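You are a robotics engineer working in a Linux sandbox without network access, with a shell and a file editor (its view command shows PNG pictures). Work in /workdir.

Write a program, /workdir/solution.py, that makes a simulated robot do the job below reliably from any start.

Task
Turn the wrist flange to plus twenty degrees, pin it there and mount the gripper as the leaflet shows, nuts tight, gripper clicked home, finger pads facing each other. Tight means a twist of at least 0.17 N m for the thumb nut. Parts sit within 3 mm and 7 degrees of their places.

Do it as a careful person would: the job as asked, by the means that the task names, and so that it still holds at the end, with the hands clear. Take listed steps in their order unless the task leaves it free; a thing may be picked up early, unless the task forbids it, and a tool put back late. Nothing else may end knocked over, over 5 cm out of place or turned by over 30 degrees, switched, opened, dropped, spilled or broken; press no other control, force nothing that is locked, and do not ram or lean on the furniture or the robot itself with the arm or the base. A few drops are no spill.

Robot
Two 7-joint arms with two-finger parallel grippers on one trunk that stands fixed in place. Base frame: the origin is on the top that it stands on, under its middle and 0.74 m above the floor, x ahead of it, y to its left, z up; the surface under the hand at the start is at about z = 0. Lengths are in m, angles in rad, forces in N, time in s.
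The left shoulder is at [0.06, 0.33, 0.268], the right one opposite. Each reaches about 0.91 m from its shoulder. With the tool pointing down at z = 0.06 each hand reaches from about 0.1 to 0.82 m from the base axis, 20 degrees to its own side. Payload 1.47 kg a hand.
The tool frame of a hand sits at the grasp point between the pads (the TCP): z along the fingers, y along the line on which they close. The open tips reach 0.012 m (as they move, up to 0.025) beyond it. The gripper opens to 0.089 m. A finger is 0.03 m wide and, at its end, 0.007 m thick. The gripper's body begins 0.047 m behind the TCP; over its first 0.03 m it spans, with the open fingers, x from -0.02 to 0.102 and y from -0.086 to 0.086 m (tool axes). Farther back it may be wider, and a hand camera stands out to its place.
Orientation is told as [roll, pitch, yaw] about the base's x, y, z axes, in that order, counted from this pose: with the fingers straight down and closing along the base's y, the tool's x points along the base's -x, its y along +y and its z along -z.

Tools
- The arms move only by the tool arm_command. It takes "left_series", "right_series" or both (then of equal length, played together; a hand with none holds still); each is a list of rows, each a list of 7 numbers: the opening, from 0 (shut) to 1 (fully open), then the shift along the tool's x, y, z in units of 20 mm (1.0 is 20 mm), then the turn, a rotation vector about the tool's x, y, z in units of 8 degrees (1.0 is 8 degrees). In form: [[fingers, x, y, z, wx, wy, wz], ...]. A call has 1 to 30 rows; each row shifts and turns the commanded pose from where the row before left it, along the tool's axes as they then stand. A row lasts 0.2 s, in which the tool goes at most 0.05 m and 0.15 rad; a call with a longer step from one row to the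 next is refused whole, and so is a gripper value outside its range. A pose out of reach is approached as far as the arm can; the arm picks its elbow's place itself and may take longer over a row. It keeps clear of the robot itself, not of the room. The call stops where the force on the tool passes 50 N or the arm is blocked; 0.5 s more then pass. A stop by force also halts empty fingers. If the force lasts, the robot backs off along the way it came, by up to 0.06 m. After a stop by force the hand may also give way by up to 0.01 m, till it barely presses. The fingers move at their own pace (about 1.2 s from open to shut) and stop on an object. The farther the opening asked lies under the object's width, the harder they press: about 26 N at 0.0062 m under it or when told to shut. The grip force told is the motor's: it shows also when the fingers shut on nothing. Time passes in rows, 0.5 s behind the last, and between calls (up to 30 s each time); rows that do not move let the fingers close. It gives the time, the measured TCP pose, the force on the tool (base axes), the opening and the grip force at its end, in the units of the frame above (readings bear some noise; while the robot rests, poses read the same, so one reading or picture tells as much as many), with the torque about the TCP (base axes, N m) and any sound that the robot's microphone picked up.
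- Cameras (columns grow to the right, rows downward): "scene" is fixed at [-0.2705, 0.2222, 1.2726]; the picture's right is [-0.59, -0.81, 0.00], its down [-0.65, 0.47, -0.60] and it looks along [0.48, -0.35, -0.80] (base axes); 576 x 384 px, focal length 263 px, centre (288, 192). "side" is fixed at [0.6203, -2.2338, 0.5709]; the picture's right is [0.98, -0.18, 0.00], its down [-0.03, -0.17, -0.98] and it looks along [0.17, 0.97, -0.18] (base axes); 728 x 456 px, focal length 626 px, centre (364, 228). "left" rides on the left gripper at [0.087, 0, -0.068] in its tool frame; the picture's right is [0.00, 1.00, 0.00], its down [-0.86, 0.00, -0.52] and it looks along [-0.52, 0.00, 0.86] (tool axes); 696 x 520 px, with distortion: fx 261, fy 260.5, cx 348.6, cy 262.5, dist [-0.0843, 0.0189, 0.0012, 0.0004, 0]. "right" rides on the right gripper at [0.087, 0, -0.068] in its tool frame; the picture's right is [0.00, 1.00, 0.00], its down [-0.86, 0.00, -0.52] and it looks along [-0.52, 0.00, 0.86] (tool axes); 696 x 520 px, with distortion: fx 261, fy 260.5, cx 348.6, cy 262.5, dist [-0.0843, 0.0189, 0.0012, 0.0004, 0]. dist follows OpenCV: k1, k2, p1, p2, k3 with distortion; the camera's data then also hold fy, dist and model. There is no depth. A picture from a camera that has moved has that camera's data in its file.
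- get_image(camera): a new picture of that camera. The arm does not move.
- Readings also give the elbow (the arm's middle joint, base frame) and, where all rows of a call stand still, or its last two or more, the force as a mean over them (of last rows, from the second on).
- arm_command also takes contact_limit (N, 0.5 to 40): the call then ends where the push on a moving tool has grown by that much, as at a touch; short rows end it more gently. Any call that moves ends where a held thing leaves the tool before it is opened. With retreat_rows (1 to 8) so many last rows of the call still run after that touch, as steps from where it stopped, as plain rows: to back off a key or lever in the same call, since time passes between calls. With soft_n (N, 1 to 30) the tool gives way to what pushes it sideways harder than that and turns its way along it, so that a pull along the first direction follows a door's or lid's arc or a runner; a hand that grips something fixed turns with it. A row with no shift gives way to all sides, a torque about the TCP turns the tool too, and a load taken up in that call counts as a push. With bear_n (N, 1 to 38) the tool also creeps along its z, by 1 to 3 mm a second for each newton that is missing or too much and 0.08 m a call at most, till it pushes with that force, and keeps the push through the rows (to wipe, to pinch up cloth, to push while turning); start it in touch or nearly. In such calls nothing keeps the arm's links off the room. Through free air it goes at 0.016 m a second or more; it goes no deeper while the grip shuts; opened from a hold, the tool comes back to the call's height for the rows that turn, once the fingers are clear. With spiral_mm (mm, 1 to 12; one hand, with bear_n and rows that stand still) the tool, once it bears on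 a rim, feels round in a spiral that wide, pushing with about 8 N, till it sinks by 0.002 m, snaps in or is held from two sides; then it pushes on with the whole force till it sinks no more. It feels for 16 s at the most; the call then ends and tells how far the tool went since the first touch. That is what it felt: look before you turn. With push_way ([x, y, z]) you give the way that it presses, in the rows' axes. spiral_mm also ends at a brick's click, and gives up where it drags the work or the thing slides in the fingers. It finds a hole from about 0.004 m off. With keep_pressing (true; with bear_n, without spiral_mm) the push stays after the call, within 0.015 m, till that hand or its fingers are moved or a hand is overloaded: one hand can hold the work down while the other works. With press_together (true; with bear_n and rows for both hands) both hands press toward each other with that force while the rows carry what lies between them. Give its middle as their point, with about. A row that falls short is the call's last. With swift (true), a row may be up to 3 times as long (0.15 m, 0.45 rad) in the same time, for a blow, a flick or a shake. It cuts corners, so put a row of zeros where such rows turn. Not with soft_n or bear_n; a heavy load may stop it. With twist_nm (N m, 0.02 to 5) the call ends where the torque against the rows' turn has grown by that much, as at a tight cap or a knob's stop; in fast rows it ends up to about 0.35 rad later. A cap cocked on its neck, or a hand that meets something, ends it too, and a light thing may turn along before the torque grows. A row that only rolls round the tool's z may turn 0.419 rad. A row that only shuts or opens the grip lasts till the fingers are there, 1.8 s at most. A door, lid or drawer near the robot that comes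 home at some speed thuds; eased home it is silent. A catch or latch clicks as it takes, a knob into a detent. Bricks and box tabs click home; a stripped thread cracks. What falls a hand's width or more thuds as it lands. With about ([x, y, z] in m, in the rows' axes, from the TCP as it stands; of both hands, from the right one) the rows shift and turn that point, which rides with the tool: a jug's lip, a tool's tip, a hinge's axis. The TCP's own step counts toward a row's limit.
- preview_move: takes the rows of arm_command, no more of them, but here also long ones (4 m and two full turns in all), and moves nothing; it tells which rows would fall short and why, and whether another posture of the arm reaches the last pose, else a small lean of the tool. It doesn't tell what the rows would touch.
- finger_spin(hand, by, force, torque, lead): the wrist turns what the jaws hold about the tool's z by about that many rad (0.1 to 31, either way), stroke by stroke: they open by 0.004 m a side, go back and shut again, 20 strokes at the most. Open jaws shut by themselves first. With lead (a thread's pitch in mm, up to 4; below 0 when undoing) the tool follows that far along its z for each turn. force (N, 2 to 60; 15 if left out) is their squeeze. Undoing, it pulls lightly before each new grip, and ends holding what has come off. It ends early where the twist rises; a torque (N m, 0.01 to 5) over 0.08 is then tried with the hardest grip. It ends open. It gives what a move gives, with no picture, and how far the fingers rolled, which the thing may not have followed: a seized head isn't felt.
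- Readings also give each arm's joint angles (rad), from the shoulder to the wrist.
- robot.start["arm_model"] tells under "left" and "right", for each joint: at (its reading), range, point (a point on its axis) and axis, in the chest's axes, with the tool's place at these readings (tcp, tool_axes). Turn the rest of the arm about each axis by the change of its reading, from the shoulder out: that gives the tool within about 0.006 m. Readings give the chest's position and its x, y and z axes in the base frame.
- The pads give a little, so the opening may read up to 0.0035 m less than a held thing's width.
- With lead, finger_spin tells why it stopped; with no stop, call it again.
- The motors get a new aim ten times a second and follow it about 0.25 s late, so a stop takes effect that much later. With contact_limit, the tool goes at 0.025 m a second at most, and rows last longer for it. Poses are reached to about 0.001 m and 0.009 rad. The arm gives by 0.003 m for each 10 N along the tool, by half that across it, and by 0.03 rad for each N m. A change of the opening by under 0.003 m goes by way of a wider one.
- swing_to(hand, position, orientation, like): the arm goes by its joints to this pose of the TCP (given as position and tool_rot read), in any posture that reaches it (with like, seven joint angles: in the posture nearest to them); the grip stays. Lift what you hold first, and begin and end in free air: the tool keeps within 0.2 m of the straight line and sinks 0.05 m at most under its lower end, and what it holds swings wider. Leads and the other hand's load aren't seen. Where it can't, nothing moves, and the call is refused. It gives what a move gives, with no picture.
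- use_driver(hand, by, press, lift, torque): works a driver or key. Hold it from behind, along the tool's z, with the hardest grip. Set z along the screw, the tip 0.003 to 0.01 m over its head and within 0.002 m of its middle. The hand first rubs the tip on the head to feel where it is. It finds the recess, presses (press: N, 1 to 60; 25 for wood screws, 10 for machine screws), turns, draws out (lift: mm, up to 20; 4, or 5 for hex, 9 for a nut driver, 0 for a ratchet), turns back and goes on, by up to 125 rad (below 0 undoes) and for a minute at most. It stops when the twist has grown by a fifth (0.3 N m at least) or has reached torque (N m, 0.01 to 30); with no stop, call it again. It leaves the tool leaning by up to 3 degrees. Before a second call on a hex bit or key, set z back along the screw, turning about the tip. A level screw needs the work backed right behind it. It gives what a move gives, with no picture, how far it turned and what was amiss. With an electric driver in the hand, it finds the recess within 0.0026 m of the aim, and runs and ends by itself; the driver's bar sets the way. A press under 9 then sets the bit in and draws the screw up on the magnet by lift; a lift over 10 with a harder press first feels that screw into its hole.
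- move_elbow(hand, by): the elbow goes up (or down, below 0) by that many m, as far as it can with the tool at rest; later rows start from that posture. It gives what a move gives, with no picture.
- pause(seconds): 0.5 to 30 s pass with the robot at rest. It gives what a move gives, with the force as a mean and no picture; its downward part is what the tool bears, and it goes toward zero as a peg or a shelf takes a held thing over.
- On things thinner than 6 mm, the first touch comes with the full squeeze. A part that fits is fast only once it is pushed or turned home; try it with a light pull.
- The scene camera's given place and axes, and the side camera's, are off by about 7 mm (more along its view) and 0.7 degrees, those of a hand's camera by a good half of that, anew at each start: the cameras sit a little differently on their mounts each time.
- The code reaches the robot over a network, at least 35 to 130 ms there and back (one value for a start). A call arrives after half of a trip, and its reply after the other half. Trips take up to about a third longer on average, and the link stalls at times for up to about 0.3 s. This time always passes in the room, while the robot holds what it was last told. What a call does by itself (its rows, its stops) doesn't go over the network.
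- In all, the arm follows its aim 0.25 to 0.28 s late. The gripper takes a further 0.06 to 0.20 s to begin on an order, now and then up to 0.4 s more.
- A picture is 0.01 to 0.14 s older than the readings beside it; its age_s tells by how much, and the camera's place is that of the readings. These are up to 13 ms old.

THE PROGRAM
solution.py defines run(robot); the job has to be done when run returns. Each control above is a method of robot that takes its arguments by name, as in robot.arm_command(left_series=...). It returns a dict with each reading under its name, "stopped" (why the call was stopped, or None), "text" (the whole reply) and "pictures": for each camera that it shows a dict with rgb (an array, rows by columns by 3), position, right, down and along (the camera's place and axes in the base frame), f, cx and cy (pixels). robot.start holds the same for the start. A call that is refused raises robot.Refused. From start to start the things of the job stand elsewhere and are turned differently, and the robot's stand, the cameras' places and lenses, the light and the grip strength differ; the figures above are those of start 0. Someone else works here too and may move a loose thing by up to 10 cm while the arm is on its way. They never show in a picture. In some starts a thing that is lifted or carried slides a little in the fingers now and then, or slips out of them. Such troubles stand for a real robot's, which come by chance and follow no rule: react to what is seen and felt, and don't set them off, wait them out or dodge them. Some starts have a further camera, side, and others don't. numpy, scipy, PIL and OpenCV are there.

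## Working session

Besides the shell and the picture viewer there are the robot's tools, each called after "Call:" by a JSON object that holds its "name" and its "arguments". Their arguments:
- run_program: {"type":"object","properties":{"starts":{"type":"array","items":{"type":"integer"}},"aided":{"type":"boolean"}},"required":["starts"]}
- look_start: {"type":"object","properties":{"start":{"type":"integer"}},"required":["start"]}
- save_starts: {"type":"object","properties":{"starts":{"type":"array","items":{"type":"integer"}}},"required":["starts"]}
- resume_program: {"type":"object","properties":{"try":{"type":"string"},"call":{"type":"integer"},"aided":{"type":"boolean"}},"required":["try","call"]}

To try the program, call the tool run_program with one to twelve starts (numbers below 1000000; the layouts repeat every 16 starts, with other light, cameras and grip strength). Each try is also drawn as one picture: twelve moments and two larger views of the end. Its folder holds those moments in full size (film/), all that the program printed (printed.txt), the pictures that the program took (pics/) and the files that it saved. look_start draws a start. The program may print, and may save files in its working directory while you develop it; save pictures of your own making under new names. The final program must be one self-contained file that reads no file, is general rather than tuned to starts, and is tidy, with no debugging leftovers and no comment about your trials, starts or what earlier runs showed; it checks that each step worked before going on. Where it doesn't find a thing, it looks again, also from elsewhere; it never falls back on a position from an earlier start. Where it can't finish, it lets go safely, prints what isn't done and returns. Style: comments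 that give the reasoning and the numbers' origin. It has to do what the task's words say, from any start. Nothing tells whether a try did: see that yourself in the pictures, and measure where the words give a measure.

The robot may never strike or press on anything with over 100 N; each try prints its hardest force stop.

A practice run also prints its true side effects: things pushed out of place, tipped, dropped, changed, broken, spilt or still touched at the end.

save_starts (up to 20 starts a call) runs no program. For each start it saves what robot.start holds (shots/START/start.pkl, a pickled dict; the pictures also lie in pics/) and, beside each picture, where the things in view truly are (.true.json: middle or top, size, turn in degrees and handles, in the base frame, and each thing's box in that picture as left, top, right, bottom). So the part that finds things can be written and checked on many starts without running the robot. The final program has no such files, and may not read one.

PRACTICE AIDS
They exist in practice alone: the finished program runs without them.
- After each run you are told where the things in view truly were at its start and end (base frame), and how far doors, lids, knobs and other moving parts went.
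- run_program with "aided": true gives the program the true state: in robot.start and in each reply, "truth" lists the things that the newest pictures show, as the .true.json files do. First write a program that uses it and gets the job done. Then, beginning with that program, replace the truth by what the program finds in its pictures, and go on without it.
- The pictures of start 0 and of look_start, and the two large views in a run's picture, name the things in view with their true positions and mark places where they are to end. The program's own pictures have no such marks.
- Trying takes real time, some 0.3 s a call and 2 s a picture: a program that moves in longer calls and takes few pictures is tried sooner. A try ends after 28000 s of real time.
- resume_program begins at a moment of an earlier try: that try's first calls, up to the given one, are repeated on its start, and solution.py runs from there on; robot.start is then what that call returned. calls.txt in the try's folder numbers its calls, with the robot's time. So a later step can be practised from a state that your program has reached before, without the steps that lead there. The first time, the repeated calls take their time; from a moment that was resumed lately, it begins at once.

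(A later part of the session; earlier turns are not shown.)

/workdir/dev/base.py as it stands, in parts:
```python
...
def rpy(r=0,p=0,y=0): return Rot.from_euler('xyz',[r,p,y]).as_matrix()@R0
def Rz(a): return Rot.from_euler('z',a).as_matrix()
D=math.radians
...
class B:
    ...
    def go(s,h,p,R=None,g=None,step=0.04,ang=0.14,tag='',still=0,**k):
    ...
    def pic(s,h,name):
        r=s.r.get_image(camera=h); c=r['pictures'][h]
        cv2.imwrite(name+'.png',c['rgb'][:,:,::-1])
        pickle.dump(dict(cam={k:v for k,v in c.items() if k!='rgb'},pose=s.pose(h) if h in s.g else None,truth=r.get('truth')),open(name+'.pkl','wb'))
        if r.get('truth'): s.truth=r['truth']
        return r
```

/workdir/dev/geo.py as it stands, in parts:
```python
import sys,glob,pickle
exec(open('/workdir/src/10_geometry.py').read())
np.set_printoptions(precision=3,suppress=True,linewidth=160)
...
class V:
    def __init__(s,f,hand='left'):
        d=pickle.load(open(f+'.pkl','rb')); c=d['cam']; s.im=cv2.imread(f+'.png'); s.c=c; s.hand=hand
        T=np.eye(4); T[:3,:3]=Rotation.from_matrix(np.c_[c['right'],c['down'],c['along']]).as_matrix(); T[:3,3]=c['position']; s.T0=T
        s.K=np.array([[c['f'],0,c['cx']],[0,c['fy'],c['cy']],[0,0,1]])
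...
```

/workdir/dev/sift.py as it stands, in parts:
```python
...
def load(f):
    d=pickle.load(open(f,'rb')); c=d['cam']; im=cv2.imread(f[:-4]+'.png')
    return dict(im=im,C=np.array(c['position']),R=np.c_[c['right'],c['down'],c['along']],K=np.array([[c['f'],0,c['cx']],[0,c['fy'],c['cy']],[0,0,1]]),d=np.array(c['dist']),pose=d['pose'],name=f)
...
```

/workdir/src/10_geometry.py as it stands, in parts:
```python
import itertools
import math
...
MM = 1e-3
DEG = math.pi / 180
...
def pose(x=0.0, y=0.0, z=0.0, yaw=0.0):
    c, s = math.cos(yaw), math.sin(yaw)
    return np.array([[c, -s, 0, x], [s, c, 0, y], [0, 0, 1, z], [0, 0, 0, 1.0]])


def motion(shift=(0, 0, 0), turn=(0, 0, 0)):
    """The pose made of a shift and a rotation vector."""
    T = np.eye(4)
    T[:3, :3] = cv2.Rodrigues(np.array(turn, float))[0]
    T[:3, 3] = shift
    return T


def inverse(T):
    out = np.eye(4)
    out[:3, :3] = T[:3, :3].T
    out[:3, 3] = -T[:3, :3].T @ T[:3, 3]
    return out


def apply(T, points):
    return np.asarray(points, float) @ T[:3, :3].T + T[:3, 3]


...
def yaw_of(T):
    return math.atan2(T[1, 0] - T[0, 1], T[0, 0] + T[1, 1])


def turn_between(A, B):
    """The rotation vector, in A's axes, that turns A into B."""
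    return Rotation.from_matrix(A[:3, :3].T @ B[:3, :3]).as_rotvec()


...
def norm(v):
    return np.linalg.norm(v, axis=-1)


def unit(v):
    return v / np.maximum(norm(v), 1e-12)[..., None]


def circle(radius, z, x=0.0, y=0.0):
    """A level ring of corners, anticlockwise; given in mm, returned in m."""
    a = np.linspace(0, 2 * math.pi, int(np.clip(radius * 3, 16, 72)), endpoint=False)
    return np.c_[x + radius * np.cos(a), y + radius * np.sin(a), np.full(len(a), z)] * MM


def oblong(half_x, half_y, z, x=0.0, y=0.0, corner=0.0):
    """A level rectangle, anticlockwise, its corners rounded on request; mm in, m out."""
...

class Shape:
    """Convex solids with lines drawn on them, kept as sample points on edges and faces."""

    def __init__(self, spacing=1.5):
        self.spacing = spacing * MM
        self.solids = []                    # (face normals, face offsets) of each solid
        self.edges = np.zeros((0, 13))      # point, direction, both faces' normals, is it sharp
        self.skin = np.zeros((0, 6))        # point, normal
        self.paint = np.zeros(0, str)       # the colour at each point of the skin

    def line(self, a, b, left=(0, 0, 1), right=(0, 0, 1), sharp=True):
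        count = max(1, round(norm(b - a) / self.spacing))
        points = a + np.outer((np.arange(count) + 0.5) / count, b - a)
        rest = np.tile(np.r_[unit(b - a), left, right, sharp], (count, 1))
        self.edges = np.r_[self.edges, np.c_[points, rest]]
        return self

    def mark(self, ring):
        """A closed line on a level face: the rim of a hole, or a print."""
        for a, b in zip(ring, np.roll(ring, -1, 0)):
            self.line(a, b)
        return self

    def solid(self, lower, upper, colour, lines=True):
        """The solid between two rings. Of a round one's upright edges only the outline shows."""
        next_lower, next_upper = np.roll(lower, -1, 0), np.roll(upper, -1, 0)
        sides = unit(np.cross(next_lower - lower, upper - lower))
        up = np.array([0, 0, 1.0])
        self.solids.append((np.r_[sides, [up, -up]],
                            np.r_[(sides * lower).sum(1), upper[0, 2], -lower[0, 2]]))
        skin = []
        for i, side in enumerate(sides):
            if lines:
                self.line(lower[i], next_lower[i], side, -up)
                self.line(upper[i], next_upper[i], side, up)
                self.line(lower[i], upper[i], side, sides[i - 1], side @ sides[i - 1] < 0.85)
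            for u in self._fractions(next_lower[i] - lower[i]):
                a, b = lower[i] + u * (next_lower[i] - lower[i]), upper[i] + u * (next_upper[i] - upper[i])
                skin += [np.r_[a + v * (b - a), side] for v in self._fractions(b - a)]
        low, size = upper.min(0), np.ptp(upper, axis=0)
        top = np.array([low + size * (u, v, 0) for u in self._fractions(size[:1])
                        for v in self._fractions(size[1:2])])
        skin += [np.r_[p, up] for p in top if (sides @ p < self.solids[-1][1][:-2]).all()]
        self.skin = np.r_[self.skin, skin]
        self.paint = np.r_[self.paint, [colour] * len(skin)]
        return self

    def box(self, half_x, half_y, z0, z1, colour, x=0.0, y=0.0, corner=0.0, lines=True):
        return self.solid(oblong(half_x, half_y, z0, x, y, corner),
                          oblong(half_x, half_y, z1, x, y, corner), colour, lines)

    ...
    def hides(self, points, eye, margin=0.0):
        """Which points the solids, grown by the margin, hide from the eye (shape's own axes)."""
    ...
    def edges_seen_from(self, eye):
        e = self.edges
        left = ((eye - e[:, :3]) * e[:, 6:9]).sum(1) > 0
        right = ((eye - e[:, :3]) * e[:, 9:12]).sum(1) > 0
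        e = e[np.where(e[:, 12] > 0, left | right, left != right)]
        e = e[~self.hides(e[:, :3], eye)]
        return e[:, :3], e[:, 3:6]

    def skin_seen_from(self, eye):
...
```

View /workdir/v/a.png

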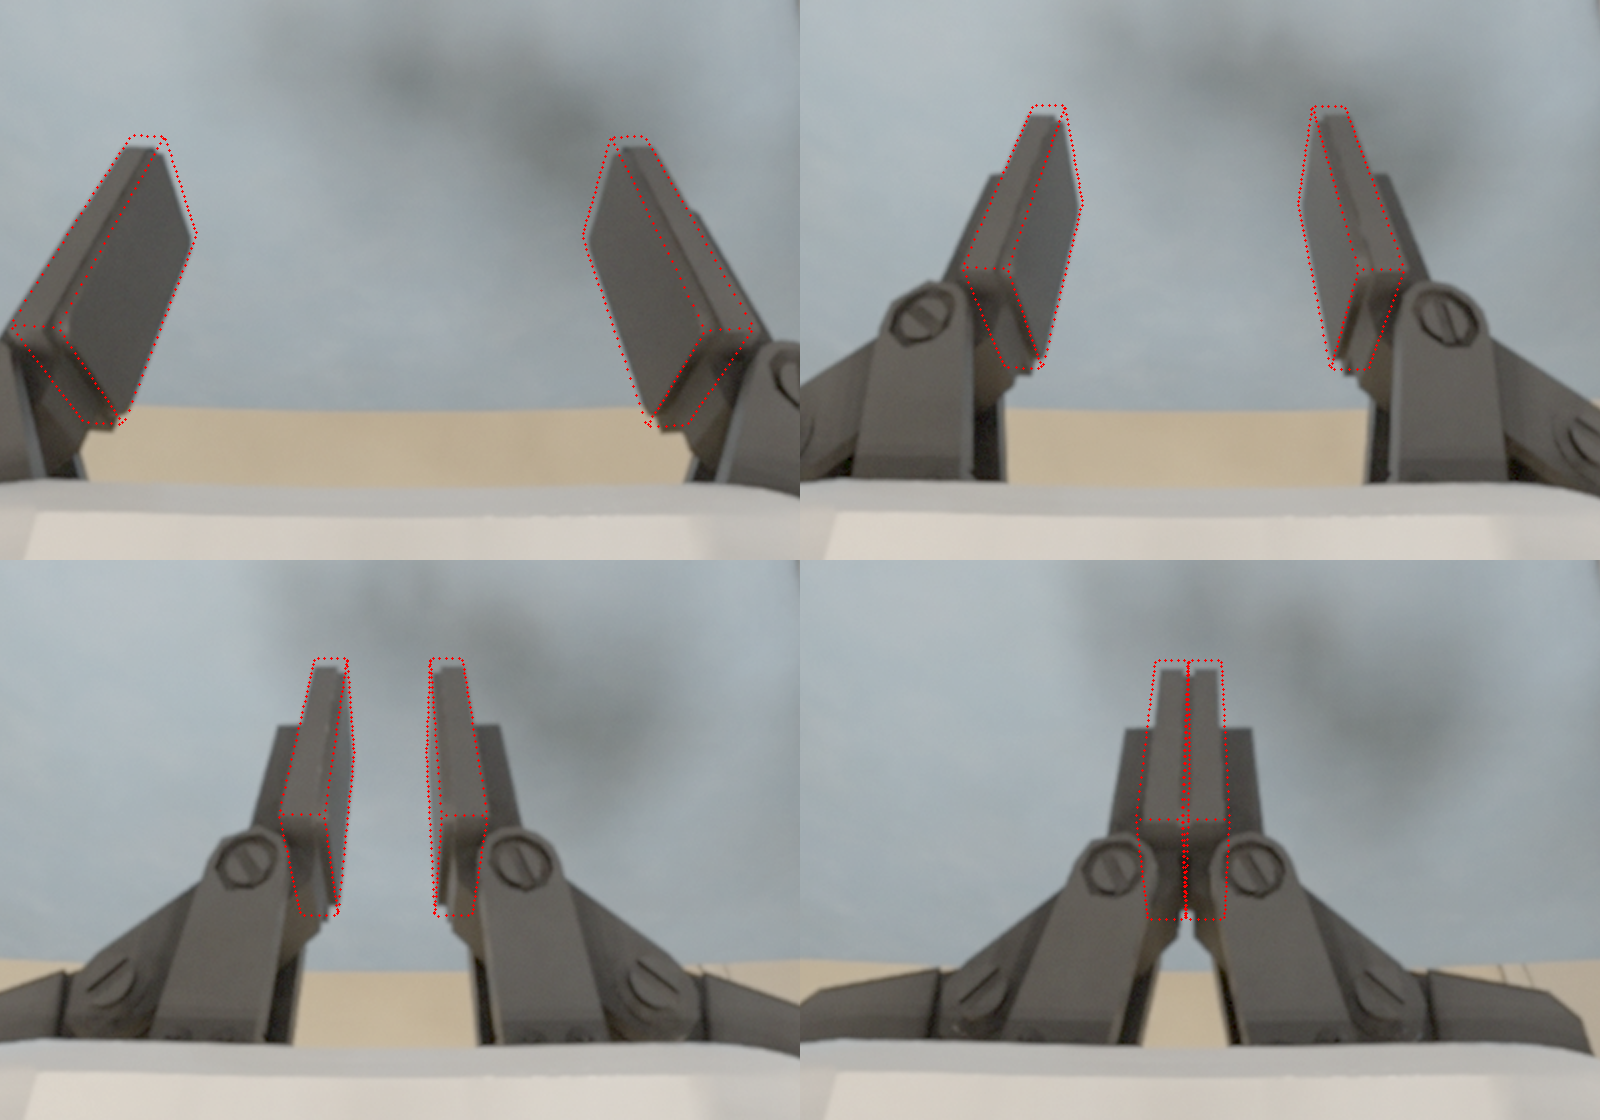

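```bash
cd /workdir; python3 - <<'E'
s=open('src/10_geometry.py').read()
s=s.replace('''class Shape:
''','''OUTLINE, STEP, DARK_LINE, BRIGHT_LINE = range(4)    # what an edge of a shape looks like


class Shape:
''')
s=s.replace("both faces' normals, is it sharp","both faces' normals, look")
s=s.replace("right=(0, 0, 1), sharp=True)","right=(0, 0, 1), look=STEP)").replace("left, right, sharp]","left, right, look]")
s=s.replace("def mark(self, ring):","def mark(self, ring, look=STEP):").replace("self.line(a, b)\n","self.line(a, b, look=look)\n")
s=s.replace("""                self.line(lower[i], upper[i], side, sides[i - 1], side @ sides[i - 1] < 0.85)""","""                self.line(lower[i], upper[i], side, sides[i - 1],
                          STEP if side @ sides[i - 1] < 0.85 else OUTLINE)""")
s=s.replace("np.where(e[:, 12] > 0, left | right, left != right)","np.where(e[:, 12] == OUTLINE, left != right, left | right)")
s=s.replace("return e[:, :3], e[:, 3:6]\n","return e[:, :3], e[:, 3:6], e[:, 12]\n")
open('src/10_geometry.py','w').write(s)
E
cat > src/30_view.py <<'E'

# --------------------------------------------------------------------------------------------
# Pictures, and fitting shapes to their edges
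# --------------------------------------------------------------------------------------------

def sample(image, pixels):
    """Bilinear values of an image at an array of (column, row) places."""
    flat = pixels.reshape(-1, 2).astype(np.float32)
    rows = -(-len(flat) // 1024)                # remap takes no map longer than 32767 a side
    grid = np.zeros((max(rows, 1) * 1024, 2), np.float32)
    grid[:len(flat)] = flat
    values = cv2.remap(image, grid.reshape(-1, 1024, 2), None, cv2.INTER_LINEAR,
                       borderMode=cv2.BORDER_REPLICATE)
    return values.reshape(len(grid), -1)[:len(flat)].reshape(pixels.shape[:-1] + image.shape[2:])


class Mount:
    """A hand camera's place on its tool: as the robot tells it, and how far that is off."""

    def __init__(self):
        self.readings = []
        self.told = np.eye(4)
        self.error = np.eye(4)

    def note(self, camera_in_tool):
        """The tool's angles read noisier than the camera's, so their relation is averaged."""
        self.readings.append(camera_in_tool)
        self.told = np.mean(self.readings, 0)
        self.told[:3, :3] = Rotation.from_matrix(self.told[:3, :3]).as_matrix()


class View:
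    """One picture of a hand camera."""

    def __init__(self, picture, mount, tool, opening):
        self.mount, self.opening = mount, opening
        axes = np.c_[picture["right"], picture["down"], picture["along"]]
        self.told = motion(picture["position"], Rotation.from_matrix(axes).as_rotvec())
        mount.note(inverse(tool) @ self.told)
        self.focal = np.array([picture["f"], picture.get("fy", picture["f"])])
        self.centre = np.array([picture["cx"], picture["cy"]])
        self.distortion = picture.get("dist", np.zeros(5))
        self.raw = np.asarray(picture["rgb"], np.uint8)
        self.size = np.array(self.raw.shape[1::-1])
        self.hand = hand_outline(opening)

    @property
    def camera(self):
        return self.told @ self.mount.error

    @property
    def tool(self):
        return self.told @ inverse(self.mount.told)

    def pixels(self, local):
        """Where points given in the camera's axes show (OpenCV's lens model)."""
        k1, k2, p1, p2, k3 = self.distortion
        depth = np.maximum(local[..., 2], 1e-3)
        x, y = local[..., 0] / depth, local[..., 1] / depth
        r2 = x * x + y * y
        gain = 1 + r2 * (k1 + r2 * (k2 + r2 * k3))
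        return np.stack([x * gain + 2 * p1 * x * y + p2 * (r2 + 2 * x * x),
                         y * gain + 2 * p2 * x * y + p1 * (r2 + 2 * y * y)], -1) * self.focal + self.centre

    def project(self, points):
        return self.pixels(apply(inverse(self.camera), points))

    def sees(self, points, blockers=(), margin=1.5 * MM):
        """Which points lie in the picture, behind neither the hand nor a (shape, pose) given."""
        at = self.project(points)
        seen = ((at > 4) & (at < self.size - 5)).all(-1)
        for shape, T in [(self.hand, self.tool), *blockers]:
            back = inverse(T)
            seen[seen] = ~shape.hides(apply(back, points[seen]), apply(back, self.camera[:3, 3]), margin)
        return seen


@functools.lru_cache(maxsize=12)
def slopes(view):
    """First and second derivatives of a picture. The root evens out dark and bright edges."""
    tone = cv2.GaussianBlur(np.sqrt(view.raw.astype(np.float32) + 30) * 24, (0, 0), 0.8)
    across, down = (cv2.Sobel(tone, -1, *order) / 8 for order in ((1, 0), (0, 1)))
    grey = tone.mean(2)
    return across, down, np.dstack([cv2.Sobel(grey, -1, *o) / 4 for o in ((2, 0), (1, 1), (0, 2))])


def edge_strength(view, pixels, normals, looks):
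    """How clearly the picture shows, at each pixel, an edge that runs square to its normal."""
    across, down, bends = slopes(view)
    nx, ny = normals[..., :1], normals[..., 1:]
    gx, gy = sample(across, pixels), sample(down, pixels)
    strength = (norm(gx * nx + gy * ny) - 0.5 * norm(gy * nx - gx * ny)) / math.sqrt(3)
    if (looks > STEP).any():
        bend = (sample(bends, pixels) * np.concatenate([nx * nx, 2 * nx * ny, ny * ny], -1)).sum(-1)
        strength = np.where(looks == DARK_LINE, bend, np.where(looks == BRIGHT_LINE, -bend, strength))
    return strength


def edges_in_view(view, shape, T, blockers=()):
    """A posed shape's visible edge points: in its own axes, as pixels, their normals and looks."""
    points, directions, looks = shape.edges_seen_from(apply(inverse(T), view.camera[:3, 3]))
    seen = view.sees(apply(T, points), blockers)
    points, directions = points[seen], directions[seen]
    pixels = view.project(apply(T, points))
    along = unit(view.project(apply(T, points + 0.1 * MM * directions)) - pixels)
    return points, pixels, along[:, ::-1] * (1, -1), looks[seen]


FAINT_EDGE = 2.0    # grey levels per pixel: above the grain, below a steel edge against the table


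def nearest_edges(view, pixels, normals, looks, reach):
    """Offset along each normal to the likeliest edge within reach, and a trust from 0 to 1."""
    steps = np.arange(-reach - 0.5, reach + 0.75, 0.5)
    profile = edge_strength(view, pixels[:, None] + steps[:, None] * normals[:, None],
                            normals[:, None], looks[:, None])
    before, here, after = profile[:, :-2], profile[:, 1:-1], profile[:, 2:]
    peaks = np.where((here >= before) & (here > after), np.maximum(here - FAINT_EDGE / 2, 0), 0)
    best = np.arange(len(pixels)), (np.sqrt(peaks) * np.exp(-(steps[1:-1] / reach) ** 2)).argmax(1)
    curve = np.minimum(before[best] - 2 * here[best] + after[best], -1e-6)
    offsets = steps[1:-1][best[1]] + np.clip(0.25 * (before[best] - after[best]) / curve, -0.5, 0.5)
    return offsets, peaks[best] ** 2 / (peaks[best] ** 2 + FAINT_EDGE ** 2)


def fit(scene, spread, reaches=(6, 4, 3, 2, 1.5, 1.5)):
    """Fit parameters to picture edges by robust Gauss-Newton steps with a shrinking search.

    scene(x) lists (view, shape, pose, blockers); x starts at zero and is expected within
    spread of it. Returns x and the share of the shapes' visible edges that the pictures confirm.
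    """
    spread = np.asarray(spread, float)
    x, support = np.zeros(len(spread)), 0.0
    for reach in reaches:
        matches, offsets, trusts = [], [], []
        for view, shape, T, blockers in scene(x):
            points, pixels, normals, looks = edges_in_view(view, shape, T, blockers)
            offset, trust = nearest_edges(view, pixels, normals, looks, reach)
            matches.append((points, pixels, normals))
            offsets.append(offset)
            trusts.append(trust)
        offsets, trusts = np.concatenate(offsets), np.concatenate(trusts)
        if len(offsets) < 12:
            return x, 0.0
        jacobian = np.array([
            np.concatenate([((view.project(apply(T, points)) - pixels) * normals).sum(1)
                            for (view, _, T, _), (points, pixels, normals) in zip(scene(x + nudge), matches)])
            for nudge in np.diag(spread) * 0.01]).T / 0.01
        step = np.zeros(len(x))
        for _ in range(6):
            weights = trusts / (1 + ((offsets - jacobian @ step) / (0.3 * reach)) ** 2)
            step = np.linalg.solve((jacobian.T * weights) @ jacobian + np.eye(len(x)),
                                   (jacobian.T * weights) @ offsets - x / spread)
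        x = x + step * spread
        support = np.mean(trusts * np.exp(-(offsets - jacobian @ step) ** 2 / 2))
    scene(x)
    return x, float(support)

E
sed -i 's/^import itertools/import functools\nimport itertools/' src/10_geometry.py
cat > src/20_models.py <<'E'

def finger_tip(opening):
    """How far the tips reach beyond the TCP. Each finger swings on a 55 mm link, which gives
    the stated 12 mm when open and 25 mm when nearly shut."""
    return math.sqrt(0.055 ** 2 - (opening / 2 - 0.009) ** 2) - 0.030


def hand_outline(opening):
    """What a hand hides from its own camera (tool axes): pads, their backs, knuckles, body."""
    tip, half = finger_tip(opening) / MM, opening / 2 / MM
    shape = Shape(20).box(37, 60, -140, -78, "robot", lines=False)
    for side in (1, -1):
        shape.box(15, 3.5, tip - 42, tip - 1.5, "robot", y=side * (half + 3.5), lines=False)
        shape.box(7, 5, tip - 60, tip - 9, "robot", y=side * (half + 10), lines=False)
        shape.box(15, 22, -90, tip - 42, "robot", y=side * (half + 23), lines=False)
    return shape

E
cat > dev/lib.py <<'E'
import sys,glob,pickle,json,os,time
for f in sorted(glob.glob('/workdir/src/[1-8]*.py')): exec(compile(open(f).read(),f,'exec'))
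np.set_printoptions(precision=3,suppress=True,linewidth=160)
def oldview(f,mount,w=.0888):
    d=pickle.load(open(f+'.pkl','rb')); c=dict(d['cam'],rgb=cv2.imread(f+'.png')[:,:,::-1].copy())
    T=np.eye(4);T[:3,3]=d['pose'][0];T[:3,:3]=d['pose'][1]
    return View(c,mount,T,w)
def overlay(v,items,size=400,pad=1.25,blockers=(),label='',gamma=.8):
    px=np.concatenate([edges_in_view(v,s,T,blockers)[1] for s,T in items])
    al=np.concatenate([v.project(apply(T,s.skin[:,:3])) for s,T in items])
    al=np.clip(al,0,v.size)
    c=(al.min(0)+al.max(0))/2; h=max(20,np.ptp(al,axis=0).max()/2*pad); k=size/2/h
    im=cv2.warpAffine(((v.raw[:,:,::-1]/255.)**gamma*255).astype(np.uint8),np.array([[k,0,size/2-k*c[0]],[0,k,size/2-k*c[1]]]),(size,size),flags=cv2.INTER_CUBIC)
    for p in (px-c)*k+size/2: cv2.circle(im,tuple((p*16).round().astype(int).tolist()),10,(0,255,0),-1,cv2.LINE_AA,4)
    cv2.putText(im,label,(3,12),0,0.4,(0,255,255),1)
    return im
def sheet(ims,cols,f='/workdir/v/a.png'):
    ims=list(ims)
    while len(ims)%cols: ims.append(ims[0]*0)
    cv2.imwrite(f,np.vstack([np.hstack(ims[i:i+cols]) for i in range(0,len(ims),cols)]))
def tune(make,par,views,T,keys=None,rounds=3,blockers=()):
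    def score(p):
        s=make(**p);t=0
        for v in views:
            _,px,n,l=edges_in_view(v,s,T,blockers); e=np.maximum(edge_strength(v,px,n,l),0); t+=np.sqrt(e).mean()
        return t/len(views)
    best=score(par)
    for st in (1,.5,.25)[:rounds]:
        for k in keys or par:
            for sg in(1,-1):
                while True:
                    q=dict(par);q[k]+=sg*st;sc=score(q)
                    if sc<=best: break
                    best,par=sc,q
    print(round(best,3),par); return par
E
cat > /tmp/a.py <<'E'
exec(open('/workdir/dev/lib.py').read())
m=Mount()
fv=[oldview(f[:-4],m) for f in sorted(glob.glob('runs/005_start0/fingerb*.pkl'))]
gv=[oldview(f[:-4],m) for f in sorted(glob.glob('runs/005_start0/grip*.pkl'))]
def finger(hx=9,hy=8,z1=12,t=6,H=48,pw=7.5,pt=2.5,p0=26,p1=46):
    s=Shape(1).box(hx,hy,0,z1,'steel').solid(oblong(hx,hy,z1),oblong(hx,t/2,H,y=hy-t/2),'steel')
    return s.box(pw,pt/2,p0,p1,'black',y=hy+pt/2)
def grip(hx=19,hy=27,z1=8,z2=42,rx=11,ry=26,z3=45,jx=10,jy=8,jc=17,z4=51,px=3.5,py=3.5,H=60):
    s=Shape(1.5).box(hx,hy,0,z1,'black').box(hx,hy,z1,z2,'orange',corner=2).box(rx,ry,z2,z3,'black')
    for k in(1,-1): s.box(jx,jy,z3,z4,'steel',y=k*jc).box(px,py,z4,H,'steel',y=k*jc)
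    return s
import inspect
df=lambda f:{k:v.default for k,v in inspect.signature(f).parameters.items()}
pf,pg=df(finger),df(grip)
TF=pose(.318,-.193,0,-137*DEG)@pose(y=-.0012);TG=pose(.378,-.239,0,79*DEG);E=np.eye(4)
for it in range(3):
    F,G=finger(**pf),grip(**pg)
    def scene(x):
        m.error=E@motion(x[:3],x[3:6])
        return [(v,F,TF@pose(x[6],x[7],0,x[8]),()) for v in fv]+[(v,G,TG@pose(x[9],x[10],0,x[11]),()) for v in gv]
    x,s=fit(scene,[4*MM]*3+[.4*DEG]*3+[.1*MM,.1*MM,.1*DEG]*2,(12,10,8,6,4,3,2,1.5,1.5) if it==0 else (3,2,1.5,1.5))
    E=m.error;TF=TF@pose(x[6],x[7],0,x[8]);TG=TG@pose(x[9],x[10],0,x[11]);print(E[:3,3]/MM,turn_between(np.eye(4),E)/DEG,TF[:2,3]/MM,TG[:2,3]/MM,s)
    pf=tune(finger,pf,fv,TF,[k for k in pf if k!='H']);pg=tune(grip,pg,gv,TG)
F,G=finger(**pf),grip(**pg)
sheet([overlay(v,[(F,TF)]) for v in fv[0:4]]+[overlay(v,[(G,TG)]) for v in gv[:4]],4)
pickle.dump(E,open('dev/right0.pk','wb'))
E
time python3 /tmp/a.py 2>&1 | tail -30
```

```text
[-4.758 -1.125 -2.515] [ 0.597 -0.     0.559] [ 317.507 -191.524] [ 378.101 -238.637] 0.4886917932309563
3.177 {'hx': 9.25, 'hy': 8.25, 'z1': 10.25, 't': 6.75, 'H': 48, 'pw': 8.0, 'pt': 0.5, 'p0': 26.5, 'p1': 48.25}
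3.935 {'hx': 19, 'hy': 27, 'z1': 11.75, 'z2': 40.75, 'rx': 12, 'ry': 27, 'z3': 44.0, 'jx': 10, 'jy': 8, 'jc': 17, 'z4': 50.5, 'px': 4.0, 'py': 3.0, 'H': 60.0}
[-4.735 -2.341 -1.793] [0.195 0.017 0.49 ] [ 317.579 -191.471] [ 378.099 -238.608] 0.65938201952223
3.342 {'hx': 9.25, 'hy': 8.25, 'z1': 10.25, 't': 6.5, 'H': 48, 'pw': 8.0, 'pt': 0.25, 'p0': 26.0, 'p1': 48.0}
3.977 {'hx': 18.75, 'hy': 27, 'z1': 11.75, 'z2': 40.25, 'rx': 12, 'ry': 27, 'z3': 43.5, 'jx': 10, 'jy': 8, 'jc': 17, 'z4': 50.0, 'px': 4.0, 'py': 3.0, 'H': 59.25}
[-4.68  -3.148 -1.296] [-0.101 -0.007  0.516] [ 317.591 -191.467] [ 378.111 -238.635] 0.6831066383006915
3.375 {'hx': 9.25, 'hy': 8.25, 'z1': 10.0, 't': 6.5, 'H': 48, 'pw': 8.5, 'pt': 0.25, 'p0': 26.0, 'p1': 48.0}
3.994 {'hx': 18.75, 'hy': 27, 'z1': 12.0, 'z2': 40.0, 'rx': 12, 'ry': 27, 'z3': 43.25, 'jx': 10, 'jy': 8, 'jc': 17, 'z4': 49.75, 'px': 4.0, 'py': 3.0, 'H': 58.75}
real	1m14.939s
user	1m14.619s
sys	0m0.438s
```

View /workdir/v/a.png

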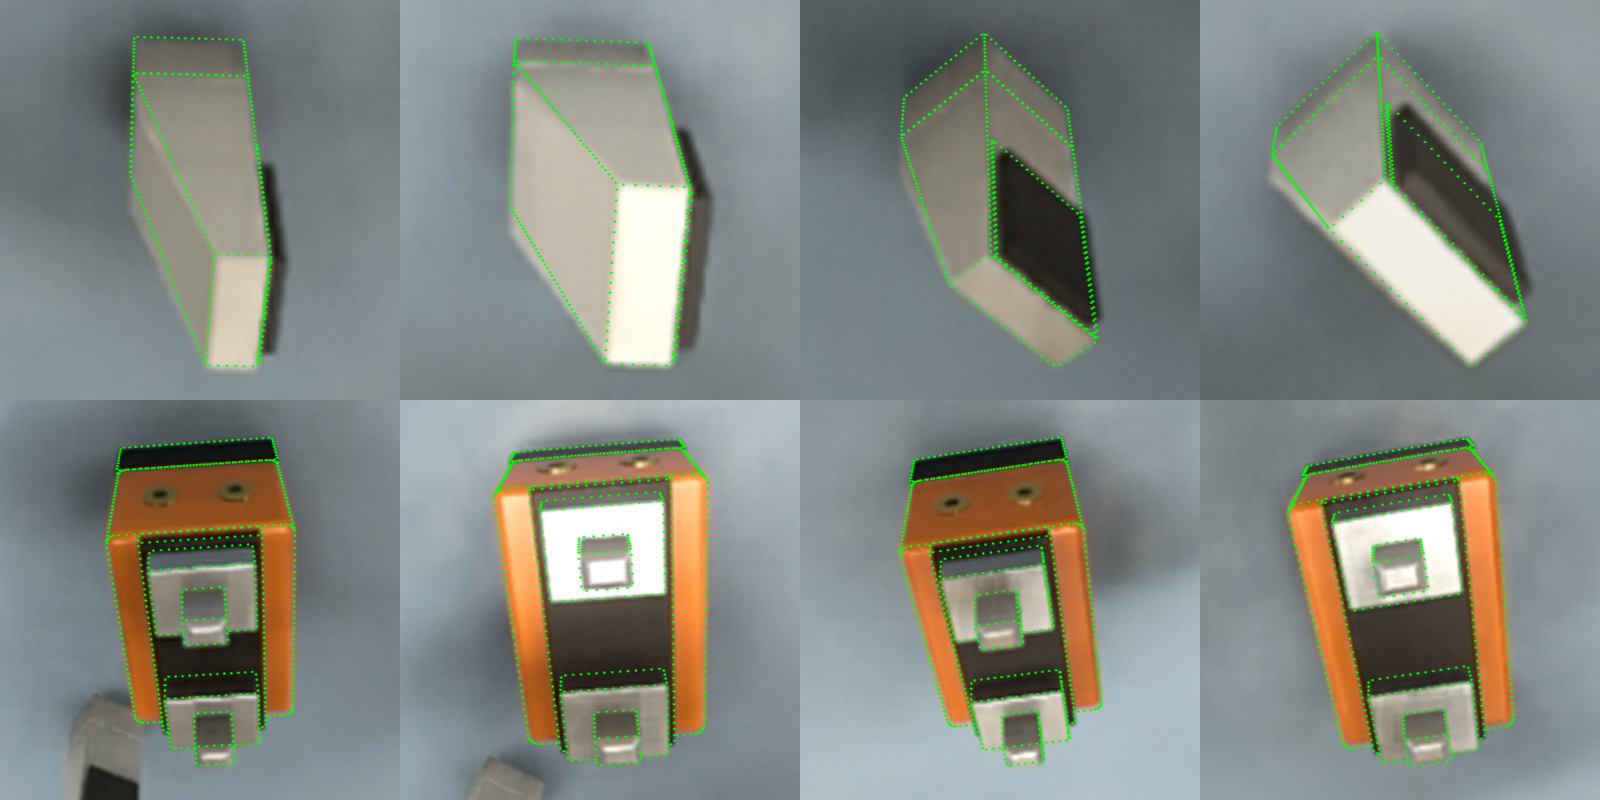

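```bash
cd /workdir; cat > /tmp/a.py <<'E'
exec(open('/workdir/dev/lib.py').read())
import inspect
df=lambda f:{k:v.default for k,v in inspect.signature(f).parameters.items()}
m=Mount(); m.error=motion(np.array([2.98,1.19,3.2])*MM,np.array([-.056,-.126,.103])*DEG)
mr=Mount(); mr.error=pickle.load(open('dev/right0.pk','rb'))
L=lambda g,m=m:[oldview(f[:-4],m) for gg in g.split() for f in sorted(glob.glob('runs/'+gg+'.pkl'))]
def plate(hx=45,hy=24,H=12,c=10,hr=3.7,hc=33,dr=4.6,dy=14,pr=3,pc=12,ph=21):
    s=Shape(1.5).box(hx,hy,0,H,'blue',corner=c).mark(circle(dr,H,0,dy))
    for k in(1,-1): s.mark(circle(hr,H,k*hc)).rod(pr,H,ph,'steel',x=k*pc)
    return s
def pin(r=2.5,z=22,R=8.5,H=47): return Shape(1).rod(r,0,z,'steel').rod(R,z,H,'red')
def block(hx=40,hy=20,H=30,c=20,hr=5.5,r=4,T=44): return Shape(2).box(hx,hy,0,H,'black').mark(circle(hr,H,c)).mark(circle(hr,H,-c)).rod(r,H,T,'steel',x=c)
def nut(r=8,z=7,R=12.5,H=19,hr=3): return Shape(1).rod(r,0,z,'brass').rod(R,z,H,'brass').mark(circle(hr,H))
def flange(R=44,H=110,ring=39,sr=3,sc=33,sh=134,dr=5,dx=14,tw=9,tl=65,th=109.5,hr=4,hx=56):
    s=Shape(2).rod(R,96,H,'steel').mark(circle(ring,H),DARK_LINE).mark(circle(dr,H,dx)).box((tl-42)/2,tw,96,th,'orange',x=-(tl+42)/2).mark(circle(hr,th,-hx))
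    for k in(1,-1): s.rod(sr,H,sh,'steel',y=k*sc)
    return s
ims=[]
for make,vs,T,sel in[(flange,L('003*/flange* 006*/s29 006*/s3[01]'),pose(.28,.01),[0,1,4,7]),(plate,L('005*/plate*'),pose(.095,.183,0,-6*DEG),[0,3]),(pin,L('004*/pin* 003*/pin* 003*/dowel*a'),pose(.337,.138),[0,2]),(block,L('004*/dowel* 003*/dowel*'),pose(.276,.183,0,-109*DEG),[0,2]),(nut,L('005*/nut*',mr)+L('003*/pin_-90* 004*/pin*b'),pose(.371,.025),[0,1])]:
    p=df(make)
    if make==nut: vs=vs[1:]
    for it in range(2):
        S=make(**p); E=m.error
        def scene(x):
            if make==flange: m.error=E@motion(x[3:6],x[6:9])
            return [(v,S,T@pose(x[0],x[1],0,x[2]),()) for v in vs]
        x,s=fit(scene,[5*MM,5*MM,3*DEG]+([4*MM]*3+[.4*DEG]*3 if make==flange else [])); T=T@pose(x[0],x[1],0,x[2]); print(T[:2,3]/MM,yaw_of(T)/DEG,s,m.error[:3,3]/MM,turn_between(np.eye(4),m.error)/DEG)
        p=tune(make,p,vs,T,[k for k in p if k!='H'])
    ims+=[overlay(vs[i],[(make(**p),T)]) for i in sel]
sheet(ims,4)
E
time python3 /tmp/a.py 2>&1 | tail -30
```

```text
[280.184  10.787] 0.017628068183083996 0.7521498860210842 [2.935 1.581 3.148] [ 0.045 -0.144  0.25 ]
4.062 {'R': 44, 'H': 110, 'ring': 39, 'sr': 2.5, 'sc': 33.25, 'sh': 133.75, 'dr': 5, 'dx': 14, 'tw': 9, 'tl': 64.5, 'th': 109.5, 'hr': 3.25, 'hx': 56}
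[280.193  10.807] 0.00627888912422444 0.7858699372741668 [2.624 1.688 3.152] [ 0.075 -0.034  0.346]
4.064 {'R': 44, 'H': 110, 'ring': 39, 'sr': 2.5, 'sc': 33.25, 'sh': 134.0, 'dr': 5, 'dx': 13.75, 'tw': 9, 'tl': 64.5, 'th': 109.5, 'hr': 3.25, 'hx': 56}
[ 95.217 183.64 ] -5.78211499333598 0.6426437111799647 [2.624 1.688 3.152] [ 0.075 -0.034  0.346]
3.59 {'hx': 45.25, 'hy': 24.25, 'H': 12, 'c': 11.5, 'hr': 3.45, 'hc': 33.25, 'dr': 4.35, 'dy': 14, 'pr': 2.25, 'pc': 11, 'ph': 21}
[ 95.281 183.566] -5.790882901355261 0.7041729639135283 [2.624 1.688 3.152] [ 0.075 -0.034  0.346]
3.598 {'hx': 45.25, 'hy': 24.25, 'H': 12, 'c': 11.25, 'hr': 3.45, 'hc': 33.25, 'dr': 4.35, 'dy': 14, 'pr': 2.25, 'pc': 11, 'ph': 20.75}
[337.625 138.08 ] -0.2799163870574243 0.458356604475538 [2.624 1.688 3.152] [ 0.075 -0.034  0.346]
3.408 {'r': 2.75, 'z': 23.5, 'R': 7.75, 'H': 47}
[336.992 138.757] 2.2971615992771603 0.6757168056371772 [2.624 1.688 3.152] [ 0.075 -0.034  0.346]
3.513 {'r': 2.75, 'z': 24.25, 'R': 8.0, 'H': 47}
[276.922 184.043] -109.2928311840277 0.6296871431998092 [2.624 1.688 3.152] [ 0.075 -0.034  0.346]
3.123 {'hx': 40.25, 'hy': 20, 'H': 30, 'c': 20, 'hr': 3.75, 'r': 4, 'T': 43.5}
[276.92  183.995] -109.30342822385656 0.682225033209917 [2.624 1.688 3.152] [ 0.075 -0.034  0.346]
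3.122 {'hx': 40.25, 'hy': 20, 'H': 30, 'c': 20, 'hr': 3.75, 'r': 4, 'T': 43.5}
[370.966  24.682] -0.6100340315867695 0.6355033471714656 [2.624 1.688 3.152] [ 0.075 -0.034  0.346]
3.85 {'r': 11.75, 'z': 8.75, 'R': 12.25, 'H': 19, 'hr': 4}
[370.957  25.217] -1.4285567123560847 0.825032461033386 [2.624 1.688 3.152] [ 0.075 -0.034  0.346]
3.895 {'r': 11.5, 'z': 9.0, 'R': 12.0, 'H': 19, 'hr': 2.75}
real	0m20.155s
user	0m20.061s
sys	0m0.258s
```

View /workdir/v/a.png

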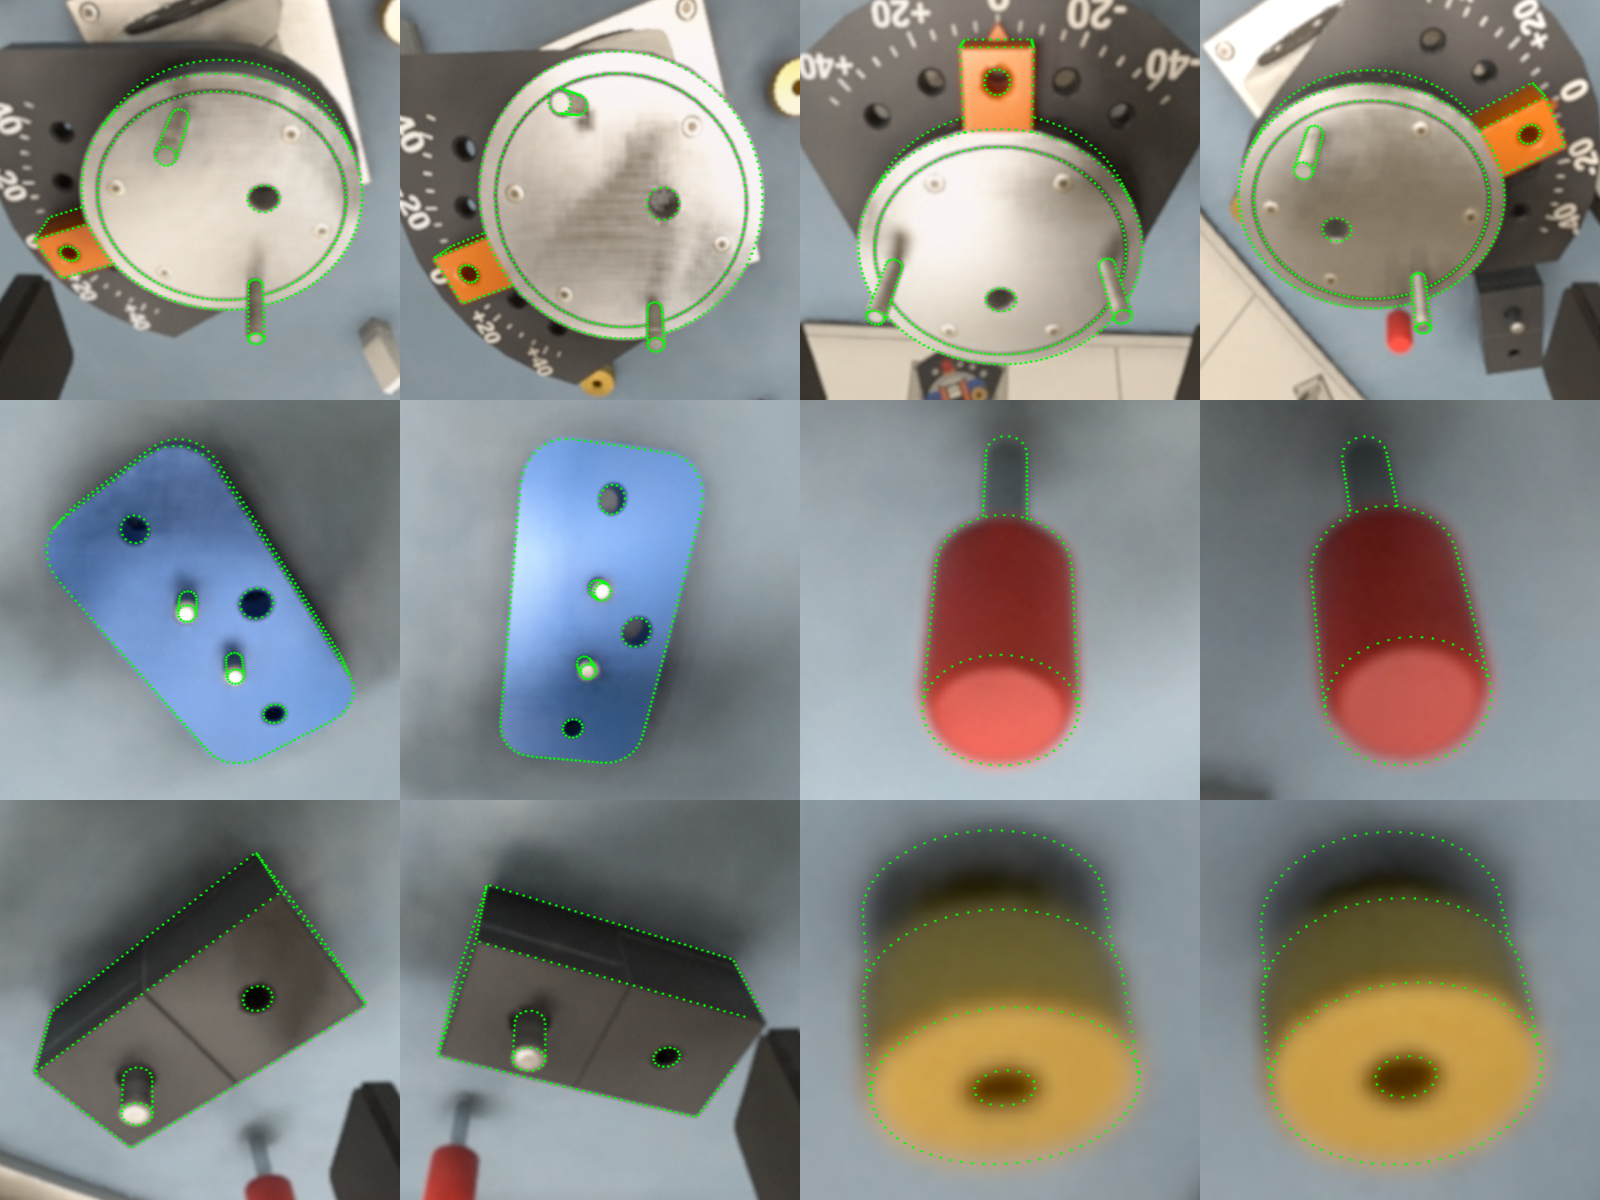

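```bash
cd /workdir; cat dev/base.py > solution.py; cat >> solution.py <<'E'
def tip(w): return math.sqrt(0.055**2-(w/2-0.009)**2)-0.030
def run(robot):
    b=B(robot); h='left'; W=.0889
    b.go('right',[0.33,-0.35,0.3],rpy())
    b.go(h,[0.33,0.18,0.3],rpy(),g=0)
    b.go(h,[0.33,0.28,0.04],rpy(0,0,D(90)))
    b.go(h,[0.33,0.28,0.01],contact_limit=4,step=.002,tag='table')
    b.go(h,[0.33,0.28,0.2])
    C=np.array([.2802,.0108,0])
    def F(x,y,z,a=20): return C+Rz(D(a))@np.array([x,y,z])/1000
    b.go(h,F(-62,0,200,0),rpy(),g=.035/W)
    b.go(h,F(-62,0,124,0)); b.grip(h,0); b.pic(h,'tab')
    for a in (2,4,8,12,16,18,20): b.go(h,F(-62,0,124,a),rpy(0,0,D(a)),ang=D(1),tag=f'turn{a}',still=2)
    b.grip(h,.03/W); b.go(h,F(-30,0,180)); r=b.pic(h,'turned'); print([t['now'] for t in r['truth'] if 'now' in t])
    def tr(n): print([(t['centre'],t['yaw'],t['tilt'],t['foot_top_z']) for t in b.last['truth'] if t['name']==n])
    def pick(p,yaw,w,ztip):
        b.go(h,[p[0],p[1],0.2],rpy(0,0,D(yaw)),g=min(1,(w+.016)/W))
        b.go(h,[p[0],p[1],ztip+tip(w)],still=2); b.grip(h,0); b.pic(h,f'held{b.n}'); b.n+=1
        b.go(h,[p[0],p[1],0.22])
    def place(p,yaw,w,ztip,above,name,off=(0,0,0)):
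        z=np.array([0,0,1.]); p=p+off
        b.go(h,[p[0],p[1],0.22],rpy(0,0,D(yaw)))
        b.go(h,p+z*(ztip+tip(w)+above),still=2);  b.pic(h,f'held{b.n}'); b.n+=1
        b.go(h,p+z*(ztip+tip(w)-.008),contact_limit=5,step=.002,tag='ins'); tr(name)
        b.go(h,p+z*(ztip+tip(w)-.008),contact_limit=15,step=.001,tag='ins2'); tr(name); b.pic(h,f'held{b.n}'); b.n+=1
        b.grip(h,(w+.012)/W); b.go(h,[p[0],p[1],0.2]); b.pic(h,f'held{b.n}'); b.n+=1; tr(name)
    pick([.337,.1387],60,.016,.031); place(F(-56,0,86),20,.016,.031,.03,'index pin')
    pick([.2703,.1651],60,.008,.036); place(F(14,0,98),110,.008,.014,.02,'dowel')
    b.go(h,[0.33,0.35,0.3],rpy(0,0,D(90)))
    h='right'
    b.go(h,[0.25,-0.1,0.3],rpy(0,0,D(-90)))
    b.go(h,[0.2,0.05,0.25],rpy(0,0,D(-186)))
    pick([.0952,.1833],-185.8,.048,.003); place(F(0,0,110),-70-180,.048,.003,.03,'adapter plate',(0,-.0003,0))
E
```

```text
(no output)
```

Call:
{"name": "run_program", "arguments": {"starts": [0], "aided": true}}

```text
start 0: the program crashed; ended at 81 s after 51 calls; force stops 0; side effects: none; picture: runs/007_start0/film.png
truly, at the start (base frame, m): index pin middle [0.337, 0.138, 0.024], turned -129.0 degrees; dowel middle [0.27, 0.165, 0.033], turned -109.0 degrees; adapter plate middle [0.095, 0.183, 0.011], turned -6.0 degrees; gripper finger middle [0.193, 0.107, 0.024], turned -105.0 degrees; gripper finger middle [0.318, -0.193, 0.024], turned -137.0 degrees; thumb nut middle [0.371, 0.025, 0.01], turned -166.0 degrees; thumb nut middle [0.209, -0.111, 0.01], turned 178.0 degrees; air gripper middle [0.378, -0.239, 0.03], turned 79.0 degrees; leaflet middle [0.507, 0.078, 0.133], turned -93.0 degrees; wrist flange middle [0.277, 0.01, 0.102], turned to -0.0 degrees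 (shut -45.0, open 45.0); pin block middle [0.276, 0.183, 0.015], turned -109.0 degrees
truly, at the end (base frame, m): index pin middle [0.227, -0.009, 0.109], turned -173.0 degrees; dowel middle [0.293, 0.015, 0.11], turned -57.0 degrees; adapter plate middle [0.095, 0.183, 0.011], turned -6.0 degrees; gripper finger middle [0.193, 0.107, 0.024], turned -105.0 degrees; gripper finger middle [0.318, -0.193, 0.024], turned -137.0 degrees; thumb nut middle [0.371, 0.025, 0.01], turned -166.0 degrees; thumb nut middle [0.209, -0.111, 0.01], turned 178.0 degrees; air gripper middle [0.378, -0.239, 0.03], turned 79.0 degrees; pin block middle [0.275, 0.184, 0.015], turned -111.0 degrees; wrist flange middle [0.277, 0.009, 0.102], turned to 20.1 degrees (shut -45.0, open 45.0); leaflet middle [0.507, 0.078, 0.133], turned -93.0 degrees
truly, parts that move: wrist flange turns from -45 (shut) to 45 (open) degrees: -0 at the start, -0.5 to 20.1 on the way, 20.1 at the end
.0195 0.1  
[([0.293, 0.015, 0.11], -57.0, 0, [0.099, 0.121])]
 l t 72.3 [0.3277 0.35   0.3005] err [-2.3  0.   0.5] rot [ 0.   0.1 90.1] F [0.1, 0.6, 0.3] T [0.03, 0.0, 0.02] w 0.0195 0.1  
 r t 76.0 [ 0.2487 -0.1007  0.2997] err [-1.3 -0.7 -0.3] rot [  0.1  -0.2 -90.1] F [-0.3, -0.2, 0.5] T [0.03, -0.03, 0.0] w 0.0889 0.0  
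 r t 79.0 [0.1994 0.0499 0.2495] err [-0.6 -0.1 -0.5] rot [  0.3   0.1 173.7] F [-0.1, 0.6, -0.6] T [-0.03, 0.01, -0.02] w 0.0889 0.2  
 r t 80.6 [0.1023 0.1728 0.2029] err [  7.1 -10.5   2.9] rot [  0.1   0.2 174.2] F [0.8, 0.3, 0.3] T [0.01, 0.0, -0.01] w 0.0639 0.1  ['right hand out of reach, approached as far as the arm can: row 5 (row 5: the arm would meet the other arm; short by 0.013 m and 0.0 rad)']
time: 80.6
left_position: [0.3278, 0.3501, 0.3004]
left_tool_rot: [0.0, -0.004, 1.572]
left_force: [1.0, -0.8, -0.3]
left_ft_torque: [-0.03, 0.01, 0.01]
left_gripper_width: 0.0195
left_gripper_force: 0.0
left_joint angles: [0.312, -0.77, -0.267, 2.447, -0.19, 1.449, -1.428]
left_elbow: [-0.0945, 0.3958, 0.516]
right_position: [0.1023, 0.1728, 0.2029]
right_tool_rot: [0.002, 0.004, 3.041]
right_force: [0.8, 0.3, 0.3]
right_ft_torque: [0.01, 0.0, -0.01]
right_gripper_width: 0.0639
right_gripper_force: 0.1
right_joint angles: [-0.543, -0.36, 1.909, 1.934, 0.374, 1.115, 1.318]
right_elbow: [-0.0153, -0.2262, 0.5399]
right hand out of reach, approached as far as the arm can: row 5 (row 5: the arm would meet the other arm; short by 0.013 m and 0.0 rad)
right joints allow a turn about the tool's z of: [0.175, 0.0]
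chest position: [-0.0001, 0.0001, 0.2681]
chest axes: [[1.0, 0.0, 0.0], [0.0, 1.0, 0.0], [0.0, 0.0, 1.0]]
Traceback (most recent call last):
  File "solution.py", line 90, in run
    pick([.0952,.1833],-185.8,.048,.003); place(F(0,0,110),-70-180,.048,.003,.03,'adapter plate',(0,-.0003,0))
    ~~~~^^^^^^^^^^^^^^^^^^^^^^^^^^^^^^^^
  File "solution.py", line 74, in pick
    b.go(h,[p[0],p[1],0.2],rpy(0,0,D(yaw)),g=min(1,(w+.016)/W))
    ~~~~^^^^^^^^^^^^^^^^^^^^^^^^^^^^^^^^^^^^^^^^^^^^^^^^^^^^^^^
  File "solution.py", line 44, in go
    if not k and (e>0.008 or ea>0.05): print(r['text']); raise RuntimeError('short')
                                                         ^^^^^^^^^^^^^^^^^^^^^^^^^^^
RuntimeError: short
```

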